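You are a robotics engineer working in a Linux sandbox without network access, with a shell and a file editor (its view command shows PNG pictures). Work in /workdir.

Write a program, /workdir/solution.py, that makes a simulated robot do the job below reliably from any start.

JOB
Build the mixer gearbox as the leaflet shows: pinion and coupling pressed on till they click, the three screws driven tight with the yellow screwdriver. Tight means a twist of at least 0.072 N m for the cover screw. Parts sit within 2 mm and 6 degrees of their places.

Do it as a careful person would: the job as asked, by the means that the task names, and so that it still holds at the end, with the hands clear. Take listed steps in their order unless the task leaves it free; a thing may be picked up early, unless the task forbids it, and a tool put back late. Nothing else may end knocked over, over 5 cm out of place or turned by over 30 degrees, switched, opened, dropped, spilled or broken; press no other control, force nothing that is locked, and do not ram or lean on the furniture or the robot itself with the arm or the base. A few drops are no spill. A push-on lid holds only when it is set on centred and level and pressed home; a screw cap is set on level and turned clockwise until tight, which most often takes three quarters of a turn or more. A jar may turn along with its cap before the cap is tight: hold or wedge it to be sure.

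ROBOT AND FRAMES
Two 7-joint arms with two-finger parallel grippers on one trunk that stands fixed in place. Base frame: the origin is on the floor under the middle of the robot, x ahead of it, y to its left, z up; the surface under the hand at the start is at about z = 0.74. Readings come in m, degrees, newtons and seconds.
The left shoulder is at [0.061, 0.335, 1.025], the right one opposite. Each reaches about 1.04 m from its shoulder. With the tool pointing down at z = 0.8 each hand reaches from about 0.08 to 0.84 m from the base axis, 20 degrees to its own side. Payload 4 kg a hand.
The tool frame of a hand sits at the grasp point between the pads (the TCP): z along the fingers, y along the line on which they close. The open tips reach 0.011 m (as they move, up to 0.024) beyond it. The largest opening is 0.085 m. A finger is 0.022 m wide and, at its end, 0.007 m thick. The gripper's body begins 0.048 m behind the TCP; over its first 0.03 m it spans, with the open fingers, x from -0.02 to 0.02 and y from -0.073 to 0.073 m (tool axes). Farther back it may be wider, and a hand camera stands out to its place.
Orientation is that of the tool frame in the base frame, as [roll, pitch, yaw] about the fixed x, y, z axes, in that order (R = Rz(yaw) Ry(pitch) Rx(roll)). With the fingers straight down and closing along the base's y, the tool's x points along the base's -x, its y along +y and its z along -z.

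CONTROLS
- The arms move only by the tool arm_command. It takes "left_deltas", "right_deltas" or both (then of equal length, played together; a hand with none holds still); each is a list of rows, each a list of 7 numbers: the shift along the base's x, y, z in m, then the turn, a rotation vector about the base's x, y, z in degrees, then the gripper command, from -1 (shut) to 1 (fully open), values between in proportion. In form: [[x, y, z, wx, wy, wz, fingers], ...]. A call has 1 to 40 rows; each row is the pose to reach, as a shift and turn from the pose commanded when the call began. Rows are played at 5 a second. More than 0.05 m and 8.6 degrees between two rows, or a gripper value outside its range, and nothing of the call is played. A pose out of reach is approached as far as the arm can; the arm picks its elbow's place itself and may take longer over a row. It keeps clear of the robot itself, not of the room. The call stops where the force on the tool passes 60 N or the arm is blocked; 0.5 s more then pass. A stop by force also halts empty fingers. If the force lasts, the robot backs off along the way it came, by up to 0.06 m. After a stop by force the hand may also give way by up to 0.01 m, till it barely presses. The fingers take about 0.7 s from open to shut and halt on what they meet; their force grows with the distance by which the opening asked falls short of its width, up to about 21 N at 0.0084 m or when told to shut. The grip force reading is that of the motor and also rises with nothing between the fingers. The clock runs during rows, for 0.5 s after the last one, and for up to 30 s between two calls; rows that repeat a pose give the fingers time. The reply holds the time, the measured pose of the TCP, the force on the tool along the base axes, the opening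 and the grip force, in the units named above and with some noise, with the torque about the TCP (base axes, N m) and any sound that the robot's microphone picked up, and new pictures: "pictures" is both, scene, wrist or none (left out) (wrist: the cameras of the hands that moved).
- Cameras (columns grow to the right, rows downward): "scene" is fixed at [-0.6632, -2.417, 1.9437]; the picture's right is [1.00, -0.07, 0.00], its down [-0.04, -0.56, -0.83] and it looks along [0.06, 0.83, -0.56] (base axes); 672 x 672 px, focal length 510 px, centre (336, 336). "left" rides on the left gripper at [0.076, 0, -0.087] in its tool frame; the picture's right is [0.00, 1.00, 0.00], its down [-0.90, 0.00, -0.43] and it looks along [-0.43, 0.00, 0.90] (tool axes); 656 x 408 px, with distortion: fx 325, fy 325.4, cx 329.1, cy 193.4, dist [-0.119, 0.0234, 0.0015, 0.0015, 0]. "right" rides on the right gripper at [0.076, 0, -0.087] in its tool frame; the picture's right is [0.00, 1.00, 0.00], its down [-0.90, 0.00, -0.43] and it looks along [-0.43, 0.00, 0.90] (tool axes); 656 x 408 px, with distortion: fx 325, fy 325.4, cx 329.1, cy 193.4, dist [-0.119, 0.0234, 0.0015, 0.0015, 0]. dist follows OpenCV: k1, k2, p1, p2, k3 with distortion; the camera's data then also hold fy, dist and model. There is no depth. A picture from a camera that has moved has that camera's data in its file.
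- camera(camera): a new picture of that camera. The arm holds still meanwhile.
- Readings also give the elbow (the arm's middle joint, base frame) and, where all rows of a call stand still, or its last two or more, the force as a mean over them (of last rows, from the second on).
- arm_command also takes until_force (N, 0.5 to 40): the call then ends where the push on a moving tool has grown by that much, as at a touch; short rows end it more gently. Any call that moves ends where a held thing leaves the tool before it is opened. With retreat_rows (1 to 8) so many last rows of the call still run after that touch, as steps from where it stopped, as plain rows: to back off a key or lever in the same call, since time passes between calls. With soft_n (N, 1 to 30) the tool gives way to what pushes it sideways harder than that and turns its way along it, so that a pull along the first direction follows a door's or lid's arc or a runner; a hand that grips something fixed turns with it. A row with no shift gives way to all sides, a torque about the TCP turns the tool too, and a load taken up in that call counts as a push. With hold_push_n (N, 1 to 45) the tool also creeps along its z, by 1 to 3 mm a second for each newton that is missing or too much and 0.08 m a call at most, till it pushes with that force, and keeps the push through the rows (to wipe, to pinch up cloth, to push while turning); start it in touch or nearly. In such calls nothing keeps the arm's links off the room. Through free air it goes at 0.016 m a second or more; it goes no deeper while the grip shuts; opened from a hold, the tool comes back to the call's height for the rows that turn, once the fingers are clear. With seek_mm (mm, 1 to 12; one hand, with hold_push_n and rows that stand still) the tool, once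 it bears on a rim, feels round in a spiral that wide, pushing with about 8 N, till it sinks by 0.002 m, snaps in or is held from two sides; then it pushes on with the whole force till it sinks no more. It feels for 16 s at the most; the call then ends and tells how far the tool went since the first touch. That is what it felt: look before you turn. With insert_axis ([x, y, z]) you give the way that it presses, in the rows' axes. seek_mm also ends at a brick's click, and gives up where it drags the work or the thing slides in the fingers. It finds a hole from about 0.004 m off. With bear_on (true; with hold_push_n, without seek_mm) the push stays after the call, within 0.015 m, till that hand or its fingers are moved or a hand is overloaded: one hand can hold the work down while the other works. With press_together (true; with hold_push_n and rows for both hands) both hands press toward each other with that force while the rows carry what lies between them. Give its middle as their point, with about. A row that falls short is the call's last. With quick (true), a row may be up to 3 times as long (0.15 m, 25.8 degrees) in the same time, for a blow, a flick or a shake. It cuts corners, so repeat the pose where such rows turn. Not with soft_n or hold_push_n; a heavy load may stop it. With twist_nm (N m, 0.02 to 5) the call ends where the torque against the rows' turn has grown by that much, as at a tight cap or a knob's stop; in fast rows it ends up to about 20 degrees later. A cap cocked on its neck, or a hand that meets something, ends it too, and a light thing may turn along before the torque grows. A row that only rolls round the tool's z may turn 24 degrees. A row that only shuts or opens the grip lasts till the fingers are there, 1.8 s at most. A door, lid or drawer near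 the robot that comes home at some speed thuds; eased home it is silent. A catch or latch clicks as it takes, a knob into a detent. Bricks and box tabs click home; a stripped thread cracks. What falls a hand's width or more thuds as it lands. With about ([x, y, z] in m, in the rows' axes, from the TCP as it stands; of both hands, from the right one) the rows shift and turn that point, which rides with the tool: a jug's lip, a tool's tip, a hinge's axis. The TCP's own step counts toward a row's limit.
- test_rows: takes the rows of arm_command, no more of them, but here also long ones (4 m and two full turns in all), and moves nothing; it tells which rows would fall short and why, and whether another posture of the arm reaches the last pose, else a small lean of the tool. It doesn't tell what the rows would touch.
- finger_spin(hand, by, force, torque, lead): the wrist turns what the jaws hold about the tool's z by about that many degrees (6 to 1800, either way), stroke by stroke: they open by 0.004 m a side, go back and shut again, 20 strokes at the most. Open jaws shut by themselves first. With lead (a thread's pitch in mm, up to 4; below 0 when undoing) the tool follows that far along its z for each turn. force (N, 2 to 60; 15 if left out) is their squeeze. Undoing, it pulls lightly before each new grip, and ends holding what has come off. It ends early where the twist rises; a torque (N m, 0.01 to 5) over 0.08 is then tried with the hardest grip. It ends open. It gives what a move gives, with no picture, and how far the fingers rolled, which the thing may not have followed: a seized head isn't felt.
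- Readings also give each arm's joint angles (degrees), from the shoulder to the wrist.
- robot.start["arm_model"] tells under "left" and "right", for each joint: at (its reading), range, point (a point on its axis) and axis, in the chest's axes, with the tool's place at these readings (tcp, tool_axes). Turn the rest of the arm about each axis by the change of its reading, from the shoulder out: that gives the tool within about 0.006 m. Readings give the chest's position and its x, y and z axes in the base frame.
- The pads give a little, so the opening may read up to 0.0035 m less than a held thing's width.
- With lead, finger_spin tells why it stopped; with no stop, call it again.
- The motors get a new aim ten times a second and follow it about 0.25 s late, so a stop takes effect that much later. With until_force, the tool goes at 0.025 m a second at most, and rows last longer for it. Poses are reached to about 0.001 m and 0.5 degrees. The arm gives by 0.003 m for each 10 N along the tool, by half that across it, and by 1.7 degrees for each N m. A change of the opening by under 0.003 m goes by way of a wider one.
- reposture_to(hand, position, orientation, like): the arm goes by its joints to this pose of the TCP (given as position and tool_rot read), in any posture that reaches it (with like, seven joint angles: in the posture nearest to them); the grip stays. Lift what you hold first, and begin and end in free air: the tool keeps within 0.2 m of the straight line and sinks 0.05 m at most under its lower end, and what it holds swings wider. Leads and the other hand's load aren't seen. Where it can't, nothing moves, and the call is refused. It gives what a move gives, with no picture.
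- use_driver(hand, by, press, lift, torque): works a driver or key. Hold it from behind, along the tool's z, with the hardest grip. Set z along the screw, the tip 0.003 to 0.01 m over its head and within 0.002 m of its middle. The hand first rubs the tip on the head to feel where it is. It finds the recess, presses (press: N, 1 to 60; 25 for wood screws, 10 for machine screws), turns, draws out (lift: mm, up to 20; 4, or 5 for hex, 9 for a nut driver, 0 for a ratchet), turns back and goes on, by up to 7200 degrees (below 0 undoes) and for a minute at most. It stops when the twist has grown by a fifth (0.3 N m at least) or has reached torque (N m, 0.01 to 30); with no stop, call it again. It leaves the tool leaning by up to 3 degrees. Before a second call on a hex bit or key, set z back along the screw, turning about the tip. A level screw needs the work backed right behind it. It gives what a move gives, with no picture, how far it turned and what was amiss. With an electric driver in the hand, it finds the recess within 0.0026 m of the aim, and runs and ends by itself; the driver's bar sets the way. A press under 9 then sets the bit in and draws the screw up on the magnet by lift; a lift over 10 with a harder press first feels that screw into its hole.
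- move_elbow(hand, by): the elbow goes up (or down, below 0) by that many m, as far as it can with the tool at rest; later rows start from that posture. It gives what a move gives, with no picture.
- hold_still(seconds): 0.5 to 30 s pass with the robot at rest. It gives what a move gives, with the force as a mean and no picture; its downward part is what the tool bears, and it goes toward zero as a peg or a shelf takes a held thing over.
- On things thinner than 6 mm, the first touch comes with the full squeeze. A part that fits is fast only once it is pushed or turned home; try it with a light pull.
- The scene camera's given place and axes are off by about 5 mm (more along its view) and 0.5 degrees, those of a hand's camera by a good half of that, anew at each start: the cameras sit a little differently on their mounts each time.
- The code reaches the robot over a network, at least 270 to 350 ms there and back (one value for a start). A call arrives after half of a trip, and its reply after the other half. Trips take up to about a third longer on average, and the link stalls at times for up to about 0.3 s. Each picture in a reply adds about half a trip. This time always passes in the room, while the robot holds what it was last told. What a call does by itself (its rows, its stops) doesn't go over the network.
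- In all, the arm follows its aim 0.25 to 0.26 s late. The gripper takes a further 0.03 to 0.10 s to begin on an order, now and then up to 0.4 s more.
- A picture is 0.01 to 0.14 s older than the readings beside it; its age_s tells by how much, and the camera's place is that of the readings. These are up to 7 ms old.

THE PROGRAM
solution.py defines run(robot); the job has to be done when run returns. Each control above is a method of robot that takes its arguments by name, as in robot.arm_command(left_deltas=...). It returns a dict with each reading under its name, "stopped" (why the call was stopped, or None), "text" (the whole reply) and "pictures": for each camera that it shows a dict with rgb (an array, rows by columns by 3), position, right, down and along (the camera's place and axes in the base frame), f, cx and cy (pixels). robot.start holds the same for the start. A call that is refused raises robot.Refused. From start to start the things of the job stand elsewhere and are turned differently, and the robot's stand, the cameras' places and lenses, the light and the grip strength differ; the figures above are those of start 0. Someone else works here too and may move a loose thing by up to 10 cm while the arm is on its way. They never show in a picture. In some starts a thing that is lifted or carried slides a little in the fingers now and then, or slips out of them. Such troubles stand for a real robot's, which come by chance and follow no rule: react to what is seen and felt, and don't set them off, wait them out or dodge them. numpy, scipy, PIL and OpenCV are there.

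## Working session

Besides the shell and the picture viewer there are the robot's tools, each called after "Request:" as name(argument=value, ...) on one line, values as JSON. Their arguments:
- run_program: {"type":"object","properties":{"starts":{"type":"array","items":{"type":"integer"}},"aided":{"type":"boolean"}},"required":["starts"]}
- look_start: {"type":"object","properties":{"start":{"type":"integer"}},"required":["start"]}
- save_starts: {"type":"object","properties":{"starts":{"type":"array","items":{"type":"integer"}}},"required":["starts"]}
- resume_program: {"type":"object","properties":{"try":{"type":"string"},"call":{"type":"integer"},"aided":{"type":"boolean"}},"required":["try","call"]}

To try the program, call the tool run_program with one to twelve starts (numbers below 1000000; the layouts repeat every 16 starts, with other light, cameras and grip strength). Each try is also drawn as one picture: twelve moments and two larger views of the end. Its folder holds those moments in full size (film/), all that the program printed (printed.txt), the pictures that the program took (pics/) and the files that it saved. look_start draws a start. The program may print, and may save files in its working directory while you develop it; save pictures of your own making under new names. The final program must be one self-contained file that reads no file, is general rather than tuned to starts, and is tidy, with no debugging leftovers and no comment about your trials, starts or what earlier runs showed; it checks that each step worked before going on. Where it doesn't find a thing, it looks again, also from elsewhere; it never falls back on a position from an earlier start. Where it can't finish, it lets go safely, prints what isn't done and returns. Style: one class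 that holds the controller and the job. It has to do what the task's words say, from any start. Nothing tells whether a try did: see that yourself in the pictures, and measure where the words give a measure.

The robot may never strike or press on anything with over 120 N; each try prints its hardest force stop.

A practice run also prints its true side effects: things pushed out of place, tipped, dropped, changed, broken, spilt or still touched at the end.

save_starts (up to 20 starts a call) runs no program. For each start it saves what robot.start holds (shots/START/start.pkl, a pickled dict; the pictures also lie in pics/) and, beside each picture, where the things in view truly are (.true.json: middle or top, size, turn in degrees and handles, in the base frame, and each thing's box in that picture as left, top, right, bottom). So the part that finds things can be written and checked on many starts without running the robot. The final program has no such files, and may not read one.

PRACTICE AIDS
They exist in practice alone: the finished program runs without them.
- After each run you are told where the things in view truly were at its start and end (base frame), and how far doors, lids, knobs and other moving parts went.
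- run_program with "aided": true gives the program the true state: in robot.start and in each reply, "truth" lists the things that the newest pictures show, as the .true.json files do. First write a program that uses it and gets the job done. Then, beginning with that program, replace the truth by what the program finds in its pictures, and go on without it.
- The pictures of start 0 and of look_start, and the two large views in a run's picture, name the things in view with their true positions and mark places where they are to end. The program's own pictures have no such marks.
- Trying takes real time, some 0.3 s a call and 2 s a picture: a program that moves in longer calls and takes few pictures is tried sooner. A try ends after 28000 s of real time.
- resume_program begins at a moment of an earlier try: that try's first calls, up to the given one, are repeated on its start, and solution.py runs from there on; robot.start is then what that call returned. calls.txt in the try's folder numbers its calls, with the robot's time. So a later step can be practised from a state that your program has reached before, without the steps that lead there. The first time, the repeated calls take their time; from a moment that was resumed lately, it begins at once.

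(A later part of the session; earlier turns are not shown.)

```bash
cd /workdir && cat src/c_shape.py src/e_find.py
```

```text
# ---------------------------------------------------------------- shapes and how they are fitted to pictures

def disc(radius, x=0.0, y=0.0):
    angles = np.linspace(0, 2 * np.pi, int(np.clip(3 * radius, 16, 48)), endpoint=False)
    return np.column_stack([x + radius * np.cos(angles), y + radius * np.sin(angles)])


def rectangle(x0, x1, y0, y1):
    return np.array([(x0, y0), (x1, y0), (x1, y1), (x0, y1)], float)


def rounded_triangle(reach, radius):
    lobes = [[reach * level(lobe)[:2] + radius * level(lobe + a)[:2] for a in range(-60, 61, 15)] for lobe in (0, 120, 240)]
    return np.concatenate(lobes)


class Shape:
    """Convex prisms (outline, low, high) and round marks on their ends (x, y, z, radius, facing), in mm.

    The origin is the middle of the underside. holds are the bands of height at which it may be gripped, flats the
    bearings along which the jaws must close unless it is round, tilts the angles at which it may come to rest and
    steady the tilt from which it rights itself. grain is the size of detail that a fit should smooth over."""

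    def __init__(self, name, colour, prisms, marks=(), holds=(), flats=(), tilts=(), steady=0, grain=0.4, spacing=2.0):
        self.name, self.colour, self.flats, self.tilts, self.steady = name, colour, flats, tilts, steady
        self.holds, self.grain = np.array(holds) * MM, grain * MM
        self.prisms = [(outline * MM, low * MM, high * MM) for outline, low, high in prisms]
        self.corners = np.array([(*xy, z) for outline, *ends in self.prisms for xy in outline for z in ends])
        self.height = self.corners[:, 2].max()
        self.radius = np.hypot(*self.corners[:, :2].T).max()
        self.extent = np.hypot(self.radius, self.height / 2)
        faces, samples = [], []

        def edge(start, end, first, second, sharp):
            count = max(1, round(np.linalg.norm(end - start) / (spacing * MM)))
            samples.extend([*(start + (end - start) * (i + 0.5) / count), *((end - start) / count), *first, *second, sharp]
                           for i in range(count))

        for outline, low, high in self.prisms:
            ring = np.column_stack([outline, np.zeros(len(outline))])
            following = np.roll(ring, -1, axis=0)
            normals = unit(np.cross(following - ring, UP))
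            for a, b, normal, before in zip(ring, following, normals, np.roll(normals, 1, axis=0)):
                edge(a + low * UP, b + low * UP, normal, -UP, True)
                edge(a + high * UP, b + high * UP, normal, UP, True)
                edge(a + low * UP, a + high * UP, normal, before, normal @ before < 0.5)
            faces.append((np.vstack([normals, UP, -UP]), np.r_[(normals * ring).sum(1), high, -low] - 0.15 * MM))
        for x, y, z, radius, facing in marks:
            ring = np.insert(disc(radius, x, y), 2, z, axis=1) * MM
            for a, b in zip(ring, np.roll(ring, -1, axis=0)):
                edge(a, b, facing * UP, facing * UP, True)
        samples = np.array(samples)
        self.points, self.tangents, self.first, self.second = (samples[:, i:i + 3] for i in (0, 3, 6, 9))
        self.sharp = samples[:, 12] > 0
        self.normals, self.limits = (np.concatenate(part) for part in zip(*faces))
        self.starts = np.cumsum([0] + [len(limits) for _, limits in faces[:-1]])

    def entries(self, points, ways):
        """At which share of these ways from the points each prism is entered; infinite where it is missed."""
        slope = ways @ self.normals.T + 1e-12
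        share = (self.limits - points @ self.normals.T) / slope
        enter = np.maximum.reduceat(np.where(slope < 0, share, 0), self.starts, axis=-1)
        return np.where(enter < np.minimum.reduceat(np.where(slope > 0, share, 1), self.starts, axis=-1), enter, np.inf)

    def hides(self, points, eye):
        return np.isfinite(self.entries(points, eye - points)).any(-1)

    def edges(self, eye):
        """The points, with their tangents, of the edges that an eye in the shape's frame sees."""
        first, second = (((eye - self.points) * normals).sum(1) > 0 for normals in (self.first, self.second))
        shown = np.flatnonzero(np.where(self.sharp, first | second, first ^ second))
        shown = shown[~self.hides(self.points[shown], eye)]
        return self.points[shown], self.tangents[shown]


@dataclass(eq=False)
class Thing:
    """A shape at a place. slack is how unsure its height (m) and its tilt (degrees) are."""
    shape: Shape
    foot: np.ndarray
    axes: np.ndarray
    slack: tuple = (0.01 * MM, 0.01)
    match: float = 0.0
    evidence: float = 0.0

    @property
    def axis(self):
        return self.axes[:, 2]

    @property
    def tilt(self):
        return np.degrees(np.arccos(np.clip(self.axis[2], -1, 1)))

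    @property
    def middle(self):
        return self.foot + self.axis * self.shape.height / 2

    def placed(self, points):
        return self.foot + np.asarray(points) @ self.axes.T

    def local(self, points):
        return (np.asarray(points) - self.foot) @ self.axes

    def moved(self, shift, rotation=np.eye(3)):
        return replace(self, foot=self.middle + shift + rotation @ (self.foot - self.middle), axes=rotation @ self.axes)

    def outline(self, view, blockers=()):
        """Its visible edge points in the room and in the picture, with their normals and lengths in pixels."""
        points, tangents = self.shape.edges(self.local(view.place))
        points, tangents = self.placed(points), tangents @ self.axes.T
        shown = view.sees(points)
        sight = unit(view.place - self.middle)
        for other in blockers:
            offset = other.middle - self.middle
            if np.linalg.norm(offset - sight * max(offset @ sight, 0)) < self.shape.extent + other.shape.extent:
                shown &= ~other.shape.hides(other.local(points), other.local(view.place))
        points, pixels = points[shown], view.project(points[shown])
        steps = view.project(points + tangents[shown]) - pixels
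        lengths = np.linalg.norm(steps, axis=1) + 1e-9
        return points, pixels, steps[:, ::-1] * [1, -1] / lengths[:, None], lengths


def edge_energy(view, thing, pixels, normals, blur=0.0):
    """The squared gradient across an edge less that along it, and its share of the whole gradient."""
    tensor = lookup(view.tensor(max(blur, thing.shape.grain) * view.scale(thing.middle)), pixels)
    x, y = normals[..., 0], normals[..., 1]
    across = (x * x - y * y) * (tensor[..., 0] - tensor[..., 2]) + 4 * x * y * tensor[..., 1]
    return across, across / (tensor[..., 0] + tensor[..., 2] + 0.07 ** 2)


def nearest_edges(view, thing, pixels, normals, width):
    """How many pixels along each normal the best edge within about width lies, and how good an edge it is."""
    offsets = np.arange(-round(4 * width) - 1, round(4 * width) + 2) * 0.5
    across, share = edge_energy(view, thing, pixels[:, None] + normals[:, None] * offsets[:, None], normals[:, None])
    strength = np.sqrt(np.maximum(across, 0))
    before, at, after = strength[:, :-2], strength[:, 1:-1], strength[:, 2:]
    misses = offsets[1:-1] + np.clip(0.25 * (before - after) / np.minimum(before - 2 * at + after, -1e-9), -0.5, 0.5)
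    rating = ((at >= before) & (at > after)) * share[:, 1:-1] * (at + 0.1) / (at + 0.15) * np.exp(-0.5 * (misses / width) ** 2)
    best = np.arange(len(pixels)), rating.argmax(1)
    return misses[best], rating[best]


def rated(thing, views, blockers=()):
    """The thing with the share of its edges that the pictures show (match) and the weight of that (evidence)."""
    agreement = length = 0.0
    for view in views:
        _, pixels, normals, lengths = thing.outline(view, blockers)
        if len(pixels):
            width = max(0.8, 0.6 * MM * view.scale(thing.middle))
            agreement += nearest_edges(view, thing, pixels, normals, width)[1] @ lengths
            length += lengths.sum()
    return replace(thing, match=agreement / (length + 10), evidence=(agreement - 0.1 * length) / np.sqrt(length + 10))


def slide(thing, views, shifts, blockers=(), blur=0.0):
    """The thing moved by the one of these shifts at which its edges agree best with the pictures."""
    agreement, length = np.zeros(len(shifts)), 10.0
    for view in views:
        _, pixels, normals, lengths = thing.outline(view, blockers)
        if len(pixels):
            moves = view.project(thing.middle + shifts) - view.project(thing.middle)
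            agreement += edge_energy(view, thing, pixels + moves[:, None], normals, blur)[1] @ lengths
            length += lengths.sum()
    return replace(thing.moved(shifts[agreement.argmax()]), evidence=agreement.max() / np.sqrt(length))


def refine(thing, views, blockers=(), reach=2 * MM):
    """The thing with its edges drawn onto the nearest edges of the pictures, and rated."""
    stiffness = 1 / np.array([5 * MM, 5 * MM, thing.slack[0], *np.radians([thing.slack[1]] * 2), 0.3]) ** 2
    total = np.zeros(6)
    for span in reach * np.array([1, 0.8, 0.6, 0.4, 0.3]):
        matrix, vector = np.diag(stiffness), -stiffness * total
        for view in views:
            points, pixels, normals, lengths = thing.outline(view, blockers)
            if len(points):
                misses, rating = nearest_edges(view, thing, pixels, normals, max(1.0, span * view.scale(thing.middle)))
                pull = np.stack([((view.project(points + d) - pixels) * normals).sum(1) / 1e-4 for d in np.eye(3) * 1e-4], 1)
                jacobian = np.hstack([pull, np.cross(points - thing.middle, pull)])
                weighted = jacobian * (rating * lengths / 3)[:, None]
                matrix, vector = matrix + weighted.T @ jacobian, vector + weighted.T @ misses
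        step = np.linalg.solve(matrix, vector)
        total += step
        thing = thing.moved(step[:3], cv2.Rodrigues(step[3:].copy())[0])
    return rated(thing, views, blockers)


def strongest(things, count=None):
    ranked = sorted((thing for thing in things if thing), key=lambda thing: -thing.evidence)
    return ranked[:count] if count else next(iter(ranked), None)


def level_shifts(reach, step):
    shifts = level_grid(np.zeros(3), 0, (reach, reach), step).reshape(-1, 3)
    return shifts[np.linalg.norm(shifts, axis=1) <= reach + step / 2]


# ---------------------------------------------------------------- finding things

def covers(thing, points, margin):
    """Which of the points lie over or under the thing."""
    hull = cv2.convexHull(thing.placed(thing.shape.corners)[:, :2].astype(np.float32))[:, 0]
    normals = unit((np.roll(hull, -1, axis=0) - hull) @ [[0, -1], [1, 0]])
    return (points[..., :2] @ normals.T < (hull * normals).sum(1) + margin).all(-1)


def credible(thing):
    return thing is not None and thing.match > 0.3 and thing.evidence > 3.3


def best_views(views, point, count):
    return sorted((view for view in views if view.sees(point)), key=lambda view: np.linalg.norm(view.place - point))[:count]


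def unhidden(view, pixels, things):
    """Which of the pixels show neither the fingers nor one of these things."""
    clear = view.clear.copy()
    for thing in things:
        for outline, low, high in thing.shape.prisms:
            corners = thing.placed([(*xy, z) for xy in outline for z in (low, high)])
            cv2.fillConvexPoly(clear, cv2.convexHull(np.clip(view.project(corners), -2000, 2000).astype(np.int32)), 0)
    return lookup(cv2.erode(clear, np.ones((7, 7))), pixels) > 0.99


def specks(tones, line):
    """How much each place differs from its surroundings along a line, so that edges of that direction don't count."""
    smooth, line = cv2.GaussianBlur(tones, (0, 0), 1.0), np.ones(line)
    return (cv2.morphologyEx(smooth, cv2.MORPH_CLOSE, line) - cv2.morphologyEx(smooth, cv2.MORPH_OPEN, line)) @ [1, 2, 1]


class Bench:
    """The board and the table, with the search for what lies on them."""
    TO_LEAFLET = 0.02

    def __init__(self, board, views):
        self.board, self.top = board, board.foot[2] + BOARD.height
        self.half = BOARD.corners[:, :2].max(0)
        ahead = -self.half[0] - np.arange(0.02, 0.15, MM)
        strip = board.placed(np.stack(np.broadcast_arrays(ahead[:, None], np.linspace(-0.35, 0.35, 50), 0.0), -1))
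        light = sum(view.sees(strip) * np.sign(lookup(view.tones[..., 0], view.project(strip)) - 0.15) for view in views)
        self.table_edge = ahead[np.argmax(np.r_[light.sum(1)[:-1], -1] < 0)]

    def on_board(self, points, margin=0.0):
        return (np.abs(self.board.local(points)[..., :2]) < self.half + margin).all(-1)

    def on_table(self, points, margin=0.0):
        """Which points are over the table, between its front edge and the leaflet."""
        ahead = self.board.local(points)[..., 0]
        return (ahead > self.table_edge - margin) & (ahead < self.half[0] + self.TO_LEAFLET + margin)

    def ground(self, points, margin=0.0):
        return self.top - BOARD.height * ~self.on_board(points, margin) - 0.03 * ~self.on_table(points, margin)

    def area(self, height, step):
        """A grid over the board and the table round it, at this height above them."""
        grid = level_grid(self.board.foot, bearing(self.board.axes[:, 0]), self.half + (0.06, 0.08), step)
        grid[..., 2] = self.top - BOARD.height * ~self.on_board(grid) + height
        return grid

    def spots(self, shape, views, taken, count):
        """The places whose colour and size suit the shape best, leaving out those of the things that are taken."""
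        size = min(shape.radius, 0.035)
        step = max(size / 6, 1 * MM)
        grid = self.area(min(0.75 * shape.height, 0.02), step)
        total, weights = np.zeros((2, *grid.shape[:2]), np.float32)
        for view in views:
            pixels, rays = view.project(grid), grid - view.place
            backed = self.on_table(grid + rays * (self.board.foot[2] - grid[..., 2:]) / rays[..., 2:], -2 * MM)
            clear = unhidden(view, pixels, taken)
            if shape is SCREW:
                white = cv2.dilate(cv2.blur(lookup(view.colour('white'), pixels), (3, 3)), np.ones((9, 9)))
                tones = lookup(view.tones, pixels)
                at_ends = abs(self.board.local(grid)[..., 1]) > self.half[1] - 0.015
                patch = np.minimum(np.where(at_ends, specks(tones, (19, 1)), specks(tones, (1, 19))), 0.3) * ramp(white, 0.6, 0.3)
                clear &= backed
            else:
                patch = lookup(view.colour(shape.colour), pixels) * np.where(backed, 1, 0.15).astype(np.float32)
            weight = clear * (0.3 / np.linalg.norm(rays, axis=-1)) ** 6
            total, weights = total + weight * patch, weights + weight
        response = cv2.GaussianBlur(total / (weights + 0.05), (0, 0), 0.6 * size / step)
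        peaks = (response == maximum_filter(response, round(3 * size / step))) & (response > 0.04) & self.on_table(grid)
        return [grid[peaks][i] for i in np.argsort(-response[peaks])[:count] if response[peaks][i] > 0.4 * response.max()]

    def gap(self, thing, margin=0.0):
        corners = thing.placed(thing.shape.corners)
        return (corners[:, 2] - self.ground(corners, margin)).min()

    def bears(self, thing):
        """Whether the thing rests on the board or the table, neither floating nor sunk in."""
        return self.gap(thing, 3 * MM) < 4 * MM and self.gap(thing, -3 * MM) > -4 * MM and self.on_table(thing.middle, 5 * MM)

    def locate(self, shape, spot, views, blockers=()):
        """The pose near the spot, upright, leaning or lying, in which the shape explains the pictures best."""
        if shape in (COVER, DRIVER):
            return (self.locate_cover if shape is COVER else self.locate_driver)(spot, views, blockers)
        reach = 8 * MM + 0.3 * shape.radius
        shifts = level_shifts(reach, max(1.2 * MM, 2 * shape.grain))
        levels = {self.top - BOARD.height * (not on) for on in self.on_board(spot + level_shifts(reach, reach))}
        spins = range(0, 120, 20) if shape.flats else [0]
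        upright = [Thing(shape, np.array([*spot[:2], z]), turn(UP, spin)) for z in levels for spin in spins]
        fallen = []
        for tilt in shape.tilts:
            for heading in range(0, 360, 30):
                axes = turn(UP, heading) @ turn([0, 1, 0], tilt) @ turn(UP, 60)
                thing = Thing(shape, spot - axes[:, 2] * shape.height / 2, axes, (2 * MM, 8))
                lowest = thing.placed(shape.corners)[:, 2].min()
                fallen += [thing.moved(UP * (z - lowest)) for z in levels]
        fits = []
        for guesses, favour in ((upright, 1.08), (fallen, 1.0)):
            for guess in strongest((slide(guess, views, shifts, blockers) for guess in guesses), 4):
                fit = refine(guess, views, blockers)
                if guesses is fallen:
                    fit = refine(slide(fit, views, shifts / 2, blockers), views, blockers)
                if self.bears(fit) and not any(covers(other, fit.middle, 2 * MM) for other in blockers):
                    fits.append(replace(fit, evidence=fit.evidence * (favour if guesses is upright or fit.tilt > 8 else 0.5)))
        return strongest(fits)

    def locate_cover(self, spot, views, blockers=()):
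        guesses = [Thing(COVER, np.array([*spot[:2], self.top + 0.008]), turn(UP, yaw), (5 * MM, 5)) for yaw in range(0, 360, 5)]
        rough = strongest((slide(guess, views, level_shifts(0.03, 0.003), blockers, 2.5 * MM) for guess in guesses), 2)
        tipped = [slide(guess.moved(0, turn(guess.axes[:, about], angle)), views, level_shifts(0.01, 0.002), blockers, 1.5 * MM)
                  for guess in rough for about, angle in ((0, 0), (0, -8), (0, 8), (1, -6), (1, 6))]
        return strongest(refine(refine(guess, views, blockers, 4 * MM), views, blockers) for guess in strongest(tipped, 4))

    def locate_driver(self, spot, views, blockers=()):
        guesses = [Thing(DRIVER, np.array([*spot[:2], self.top + 0.005]) - along * level(yaw),
                         turn(UP, yaw) @ turn([0, 1, 0], 86.2)) for yaw in range(0, 360, 6) for along in (0.114, 0.19)]
        rough = strongest((slide(guess, views, level_shifts(0.01, 0.0025), blockers, 2 * MM) for guess in guesses), 3)
        return strongest(refine(refine(guess, views, blockers, 5 * MM), views, blockers) for guess in rough)

    def find(self, wanted, views, fixed):
        """Those of the wanted shapes that the pictures show; screws are faint, so every likely one is given."""
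        found = []
        for kind in KINDS:
            shapes, taken = [shape for shape in kind if shape in wanted], fixed + found
            if not shapes:
                continue
            spots = self.spots(shapes[0], views, taken, 16 if SCREW in kind else len(shapes) + 2)
            fits = [[self.locate(shape, spot, best_views(views, spot, 3), taken) for spot in spots] for shape in shapes]
            if SCREW in kind:
                for fit in strongest(filter(credible, fits[0]), len(spots) + 1):
                    stud = self.locate(STUD, fit.middle, best_views(views, fit.middle, 3), taken)
                    twin = any(covers(other, fit.middle, 2 * MM) for other in found)
                    if not twin and not (stud and stud.evidence > 1.3 * fit.evidence):
                        found.append(fit)
            else:
                table = np.array([[fit.evidence if fit else 0 for fit in row] for row in fits]).reshape(len(shapes), -1)
                found += filter(credible, (fits[row][column] for row, column in zip(*linear_sum_assignment(-table))))
        return found

    def clutter(self, views, things):
        """The places of the white pegs, rails and holders that are fixed to the board."""
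        grid = self.area(0.009, MM)
        total, weights = np.zeros((2, *grid.shape[:2]))
        for view in views:
            pixels = view.project(grid)
            weight = unhidden(view, pixels, things) * (0.3 / np.linalg.norm(grid - view.place, axis=-1)) ** 6
            total, weights = total + weight * lookup(view.colour('white'), pixels), weights + weight
        return grid[(total > 0.3 * weights + 0.02) & self.on_board(grid, -8 * MM)]


def post_holes(case):
    return case.placed(np.insert(POSTS, 2, POST_TOP, axis=1) * MM)


def fit_case(case, views, search, mounts=()):
    """The case fitted to the holes in its posts, or None. The given camera mounts are adjusted along with it."""
    sightings = [(view, index, pixel) for view in views
                 for index, pixel in find_holes(view, post_holes(case), 2.6 * MM, search).items()]
    sure = np.r_[[search, search, 1 * MM if mounts else 0.05 * MM, 100 * search],
                 np.tile([2.5 * MM, 2.5 * MM, 4 * MM, *np.radians([0.3] * 3)], len(mounts))]

    def trial(values):
        for mount, part in zip(mounts, (values * sure)[4:].reshape(-1, 6)):
            mount[:] = part
        return case.moved((values * sure)[:3], turn(UP, (values * sure)[3]))

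    def misses(values):
        holes = post_holes(trial(values))
        return np.array([view.project(holes[index]) - pixel for view, index, pixel in sightings]).reshape(-1, 2)

    values = np.zeros(len(sure))
    for limit in (4, 1.3, 1.3):
        values = least_squares(lambda v: np.r_[misses(v).ravel() / 0.35, v], values, loss='soft_l1', f_scale=2).x
        sightings = [sighting for sighting, miss in zip(sightings, misses(values)) if np.hypot(*miss) < limit]
    enough = len(sightings) >= (18 if mounts else 3) and len({index for _, index, _ in sightings}) == 3
    return replace(trial(values), evidence=len(sightings)) if enough else None
```

```bash
cd /workdir && cat dev/tail.py dev/x1.py dev/off.py mk.sh; cat /tmp/ed.py; nproc; free -g
```

```text
# ================= dev logging
import pickle, time as _time, traceback
np.set_printoptions(precision=1, suppress=True, linewidth=200)
_LOG = open('log.txt', 'w')
def log(*a): print(*a, file=_LOG, flush=True)
_TN = {'pinion':'brass pinion','bearing':'ball bearing','coupling':'drive coupling','screw':'cover screw','cover':'gearbox cover','screwdriver':'cross screwdriver','case':'gear case'}
def _pk(t): return None if t is None else (t.shape.name, t.foot, t.axes, t.slack)
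class Dev(GearboxBuilder):
    n = 0; calls = 0; t0 = _time.time(); truth = []; stack = []
    def call(self, control, **a):
        super().call(control, **a); self.calls += 1; r = self.reading
        if 'truth' in r and r.get('pictures'): self.truth = r['truth']
        extra = [l[:230] for l in r['text'].split('\n') if not l.startswith(('time','left_','right_','chest','left joints','right joints','hardest','stops so','stopped in','picture','pics'))and l.strip()]
        odd = r.get('stopped') or control not in ('arm_command','camera') or 'hold_push_n' in a or any(k in r['text'] for k in ('heard','out of reach'))
        if odd and control != 'camera':
            h = a.get('hand') or ('left' if 'left_deltas' in a else 'right')
            log('     #%d t%.0f %s %s'%(self.calls, r['time'], control, h[0]), {k:v for k,v in a.items() if k in('hold_push_n','seek_mm','until_force','twist_nm')}, np.array(r[h+'_position'])*1000, 'F', r[h+'_force'], 'T', r[h+'_ft_torque'], 'w%.1f'%(r[h+'_grip_width']*1000), 'q', np.round(r[h+'_joint angles']).astype(int), (r['stopped'] or '')[:100], extra)
    def view(self, hand):
        v = super().view(hand); self.n += 1; g = self.holding[hand]
        pickle.dump({'pic': self.reading['pictures'][hand], 'hand': hand, 'mount': self.mounts[hand].copy(), 'read': {k:x for k,x in self.reading.items() if k not in('pictures','text')},
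                     'case': _pk(self.case), 'loose': [_pk(t) for t in self.loose], 'mounted': [_pk(t) for t in self.mounted], 'held': _pk(g and self.in_hand(hand))},
                    open('v_%03d_%s.pkl'%(self.n, '-'.join(self.stack[-2:])), 'wb'))
        return v
    def err(self, t):
        c = [q for q in self.truth if q['name'] == _TN.get(t.shape.name, t.shape.name)]
        if not c: return '?'
        q = min(c, key=lambda q: np.linalg.norm(q['centre'] - t.middle))
        return 'err %s tilt %.0f/%s' % ((t.middle - q['centre']) * 1000, t.tilt, q['tilt'])
def _wrap(name, after=None):
    def f(self, *a, **k):
        self.stack.append(name)
        try: r = getattr(GearboxBuilder, name)(self, *a, **k)
        except Trouble as e:
            if not getattr(e, 'told', 0): log('  !! %s #%d v%d: %s' % (name, self.calls, self.n, e)); e.told = 1
            raise
        finally: self.stack.pop()
        if after: after(self, r, *a)
        return r
    if hasattr(GearboxBuilder, name): setattr(Dev, name, f)
def _fmt(r): return '%s%d/%d%s'%(r.hand[0], r.pose[3]-bearing(r.pose[:3]-shoulder(r.hand)), r.pose[4], '' if r.posture==USUAL else r.posture)
_wrap('survey'); _wrap('recover'); _wrap('check_hold'); _wrap('fetch'); _wrap('insert'); _wrap('look_at')
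_wrap('find_bench', lambda s, r: log('case', s.case.foot*1000, s.err(s.case), s.case.evidence))
_wrap('take_stock', lambda s, r: log('stock', ' '.join('%s(%d,%d)%s%.0f' % (t.shape.name[:3], *((t.middle-s.case.foot)[:2]*1000), 't%.0f '%t.tilt if t.tilt>1 else '', t.evidence) for t in s.loose)))
_wrap('relocate', lambda s, r, *a: log('   seen v%d %s m%.2f e%.1f'%(s.n, r.shape.name, r.match, r.evidence), s.err(r)))
_wrap('grasp', lambda s, r, take, grip, thing: log('   grasp', _fmt(take), 'w %.1f/%.1f open %.0f'%(s.reading[take.hand+'_grip_width']*1000, grip.width*1000, take.opening*1000), 'held', s.holding[take.hand].held.foot*1000, 'plan', grip.held.foot*1000, 'q', np.round(s.joints(take.hand)).astype(int)))
_wrap('insert', lambda s, r, put, seat: log('   insert', _fmt(put), 'foot-goal', (s.in_hand(put.hand).foot-s.goal(seat).foot)*1000))
_wrap('set_down', lambda s, r, put, goal: log('   set down', _fmt(put), goal.foot*1000))
_wrap('inspect', lambda s, r, hand, seat: log('   inspect v%d'%s.n, s.err(s.goal(seat)), '| case', s.err(s.case)))
_wrap('mount', lambda s, r, seat: log('MOUNTED', seat.shape.name, 't%.0f rt%.0f #%d'%(s.reading['time'], _time.time()-s.t0, s.calls)))
def run(robot):
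    job = Dev(robot)
    try: job.build()
    except Exception: log(traceback.format_exc()); print('FAILED')
    log('END t%.0f rt%.0f'%(job.reading['time'], _time.time()-job.t0))
def _screw(s, p):
    c = [q for q in s.truth if q['name'] == 'cover screw' and np.linalg.norm((q['centre'] - p)[:2]) < .008]
    return c and ('scr', (c[0]['centre'] - p)[:2] * 1000, c[0]['yaw'], c[0]['foot_top_z'][1], c[0]['tilt'])
def _ns(s, hand, recess, tip, seated, stopped):
    h = s.holding[hand].held; r = s.reading
    log('   S v%d'%s.n, 'tip', (tip - recess) * 1000, 'rz %.1f'%(recess[2]*1000), 'held', h.foot * 1000, 'hd %.0f ln %.1f sw %.0f'%(s.pose(hand)[3]-bearing(recess-shoulder(hand)), s.pose(hand)[4], s.swivel(hand)), 'F', r[hand+'_force'], 'T', r[hand+'_ft_torque'][2], '' if seated else 'MISS', stopped[:60], *(_screw(s, recess) or ()))
Dev.note_stroke = _ns
_wrap('stroke'); _wrap('gauge_bit', lambda s, r, hand, *a: log('   gauged', s.holding[hand].held.foot * 1000))
_wrap('drive', lambda s, r, *a: log('TIGHT t%.0f rt%.0f #%d'%(s.reading['time'], _time.time()-s.t0, s.calls)))
_build = Dev.build
def build(s):
    s.find_bench(); s.take_stock(); c = s.case.foot[:2]
    if not any(np.linalg.norm(c - p) < .01 for p in ((.59,-.1),(.69,0))):
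        for seat in GEAR_TRAIN + SCREW_SEATS + [COUPLING_SEAT]: s.mount(seat)
        return
    for seat in GEAR_TRAIN[-1:] + SCREW_SEATS: s.mount(seat)
    plan = s.fetch(DRIVER); hand = 'right'
    s.move(hand, s.overhead(hand, np.array([*s.pose(hand)[:4], -20])))
    for k, seat in enumerate(SCREW_SEATS):
        s.PRESS = (6, 10, 8)[k]
        try: s.drive(hand, seat)
        except Trouble as e: log(e); continue
        if k < 2:
            recess = s.in_hand(hand).foot - .007 * UP; recess[:2] = s.goal(seat).foot[:2]
            for tw in (.15, .2, .3, .5):
                s.TWIST = tw; log('twist', tw)
                s.move(hand, s.driving_pose(hand, recess + 0.008 * UP, bearing(recess - shoulder(hand)) + 50)); s.lower_elbow(hand)
                s.stroke(hand, recess, bearing(recess - shoulder(hand)) + 50)
            s.TWIST = .1
    s.put_back(plan); s.park(hand)
Dev.build = build
import sys,glob,pickle,json,os
src=''.join(open(f).read() for f in sorted(glob.glob('/workdir/src/[a-z]_*.py')))
exec(compile(src,'/workdir/src_all.py','exec')); open('/workdir/src_all.py','w').write(src)
from PIL import Image
np.set_printoptions(precision=4,suppress=True,linewidth=170)
def loadrun(d,pat='*',mounts=None):
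    mounts=mounts or {h:np.zeros(6) for h in HANDS}; out=[]
    for f in sorted(glob.glob(f'{d}/v_*_{pat}.pkl')):
        k=pickle.load(open(f,'rb')); h=k['hand']; v=View(k['pic'],mounts[h],k['read'][h+'_grip_width']); v.hand=h; v.name=os.path.basename(f)[2:-4]; v.read=k['read']; out.append(v)
    return out,mounts
def things(d): return json.load(open(d+'/things.json'))
def mont(ims,cols,f='/tmp/a.png'):
    h=max(i.shape[0] for i in ims); w=max(i.shape[1] for i in ims); W=np.zeros((h*-(-len(ims)//cols),w*cols,3),np.uint8)
    for k,i in enumerate(ims): W[k//cols*h:k//cols*h+i.shape[0],k%cols*w:k%cols*w+i.shape[1]]=i if i.ndim==3 else i[...,None]
    Image.fromarray(W).save(f)
CASES=[(.64,0),(.59,.05),(.69,-.05),(.64,-.1),(.59,0),(.59,0),(.69,-.1),(.59,.1),(.49,-.05),(.54,0),(.49,.05),(.64,-.05),(.64,-.05),(.59,-.1),(.69,0),(.69,-.1)]
SH={'brass pinion':PINION,'white gear':WHITE_GEAR,'blue gear':BLUE_GEAR,'black gear':BLACK_GEAR,'long bush':LONG_BUSH,'short bush':SHORT_BUSH,'ball bearing':BEARING,'drive coupling':COUPLING,'cover screw':SCREW,'gearbox cover':COVER}
def draw(view,things,centre=None,half=None,size=240,blockers=(),text=None):
    if not isinstance(things,(list,tuple)): things=[things]
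    t=things[0]; centre=t.middle if centre is None else centre; half=half or max(t.shape.radius,t.shape.height/2)*1.5+.004
    c=view.project(centre); h=half*view.scale(centre); k=size/2/h
    im=cv2.warpAffine(view.rgb,np.array([[k,0,size/2-k*c[0]],[0,k,size/2-k*c[1]]]),(size,size),flags=cv2.INTER_CUBIC)
    for t in things:
        for p in (t.outline(view,blockers)[1]-c)*k+size/2: cv2.circle(im,tuple(np.round(p*4).astype(int)),3,(255,0,0),-1,cv2.LINE_AA,2)
    if text: cv2.putText(im,text,(2,12),0,.42,(255,255,0),1)
    return im
def loadcal(s,run='020'):
    d=f'/workdir/runs/{run}_start{s}'; x,m=pickle.load(open(d+'/cal.pkl','rb')); return d,x,m,loadrun(d,'*',m)[0]
NAME={s.name:s for k in KINDS for s in k}; NAME['case']=CASE
def unpk(t): return None if t is None else Thing(NAME[t[0]],t[1],t[2],t[3])
def lv(d,n,mounts=None):
    f=glob.glob(f'{d}/v_{n:03d}_*.pkl')[0]; k=pickle.load(open(f,'rb')); h=k['hand']; v=View(k['pic'],mounts[h] if mounts else k['mount'],k['read'][h+'_grip_width']); v.hand=h; v.read=k['read']; v.name=os.path.basename(f)[2:-4]
    v.case=unpk(k['case']); v.loose=[unpk(t) for t in k['loose']]; v.mounted=[unpk(t) for t in k['mounted']]; v.held=unpk(k['held']); return v
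def lastmounts(d):
    m={}
    for f in sorted(glob.glob(f'{d}/v_*.pkl'))[::-1]:
        k=pickle.load(open(f,'rb')); m.setdefault(k['hand'],k['mount'])
        if len(m)==2: return m
def full(v,things=()):
    im=v.rgb.copy()
    for t in things:
        for p in t.outline(v)[1]: cv2.circle(im,tuple(np.round(p*4).astype(int)),2,(255,0,0),-1,cv2.LINE_AA,2)
    cv2.putText(im,v.name,(2,12),0,.45,(255,255,0),1); return im
def benchof(d):
    m=lastmounts(d); sv=[lv(d,i,m) for i in range(3,11)]; case=lv(d,17).case
    return sv,case,Bench(refine(Thing(BOARD,case.foot-[.0256,0,.014],np.eye(3)),sv,[case],4*MM),sv)
#!/bin/sh
# mk.sh [dev [extra]] : builds solution.py
cd /workdir; cat src/[a-z]_*.py > solution.py
[ "$1" = dev ] && cat dev/tail.py $2 >> solution.py
python -m py_compile solution.py && wc -l solution.py
def sub(f,a,b):
    f='/workdir/src/'+[x for x in __import__('os').listdir('/workdir/src') if x.startswith(f+'_') and x.endswith('.py')][0] if len(f)==1 else f
    s=open(f).read(); assert s.count(a)==1,(f,a[:80],s.count(a)); open(f,'w').write(s.replace(a,b))
def between(f,a,b,new):
    f='/workdir/src/'+[x for x in __import__('os').listdir('/workdir/src') if x.startswith(f+'_') and x.endswith('.py')][0] if len(f)==1 else f
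    s=open(f).read(); assert s.count(a)==1,(a,s.count(a)); i=s.index(a); j=s.index(b,i+1) if b else len(s); open(f,'w').write(s[:i]+new+s[j:])
2
               total        used        free      shared  buff/cache   available
Mem:               3           0           3           0           0           3
Swap:              0           0           0
```

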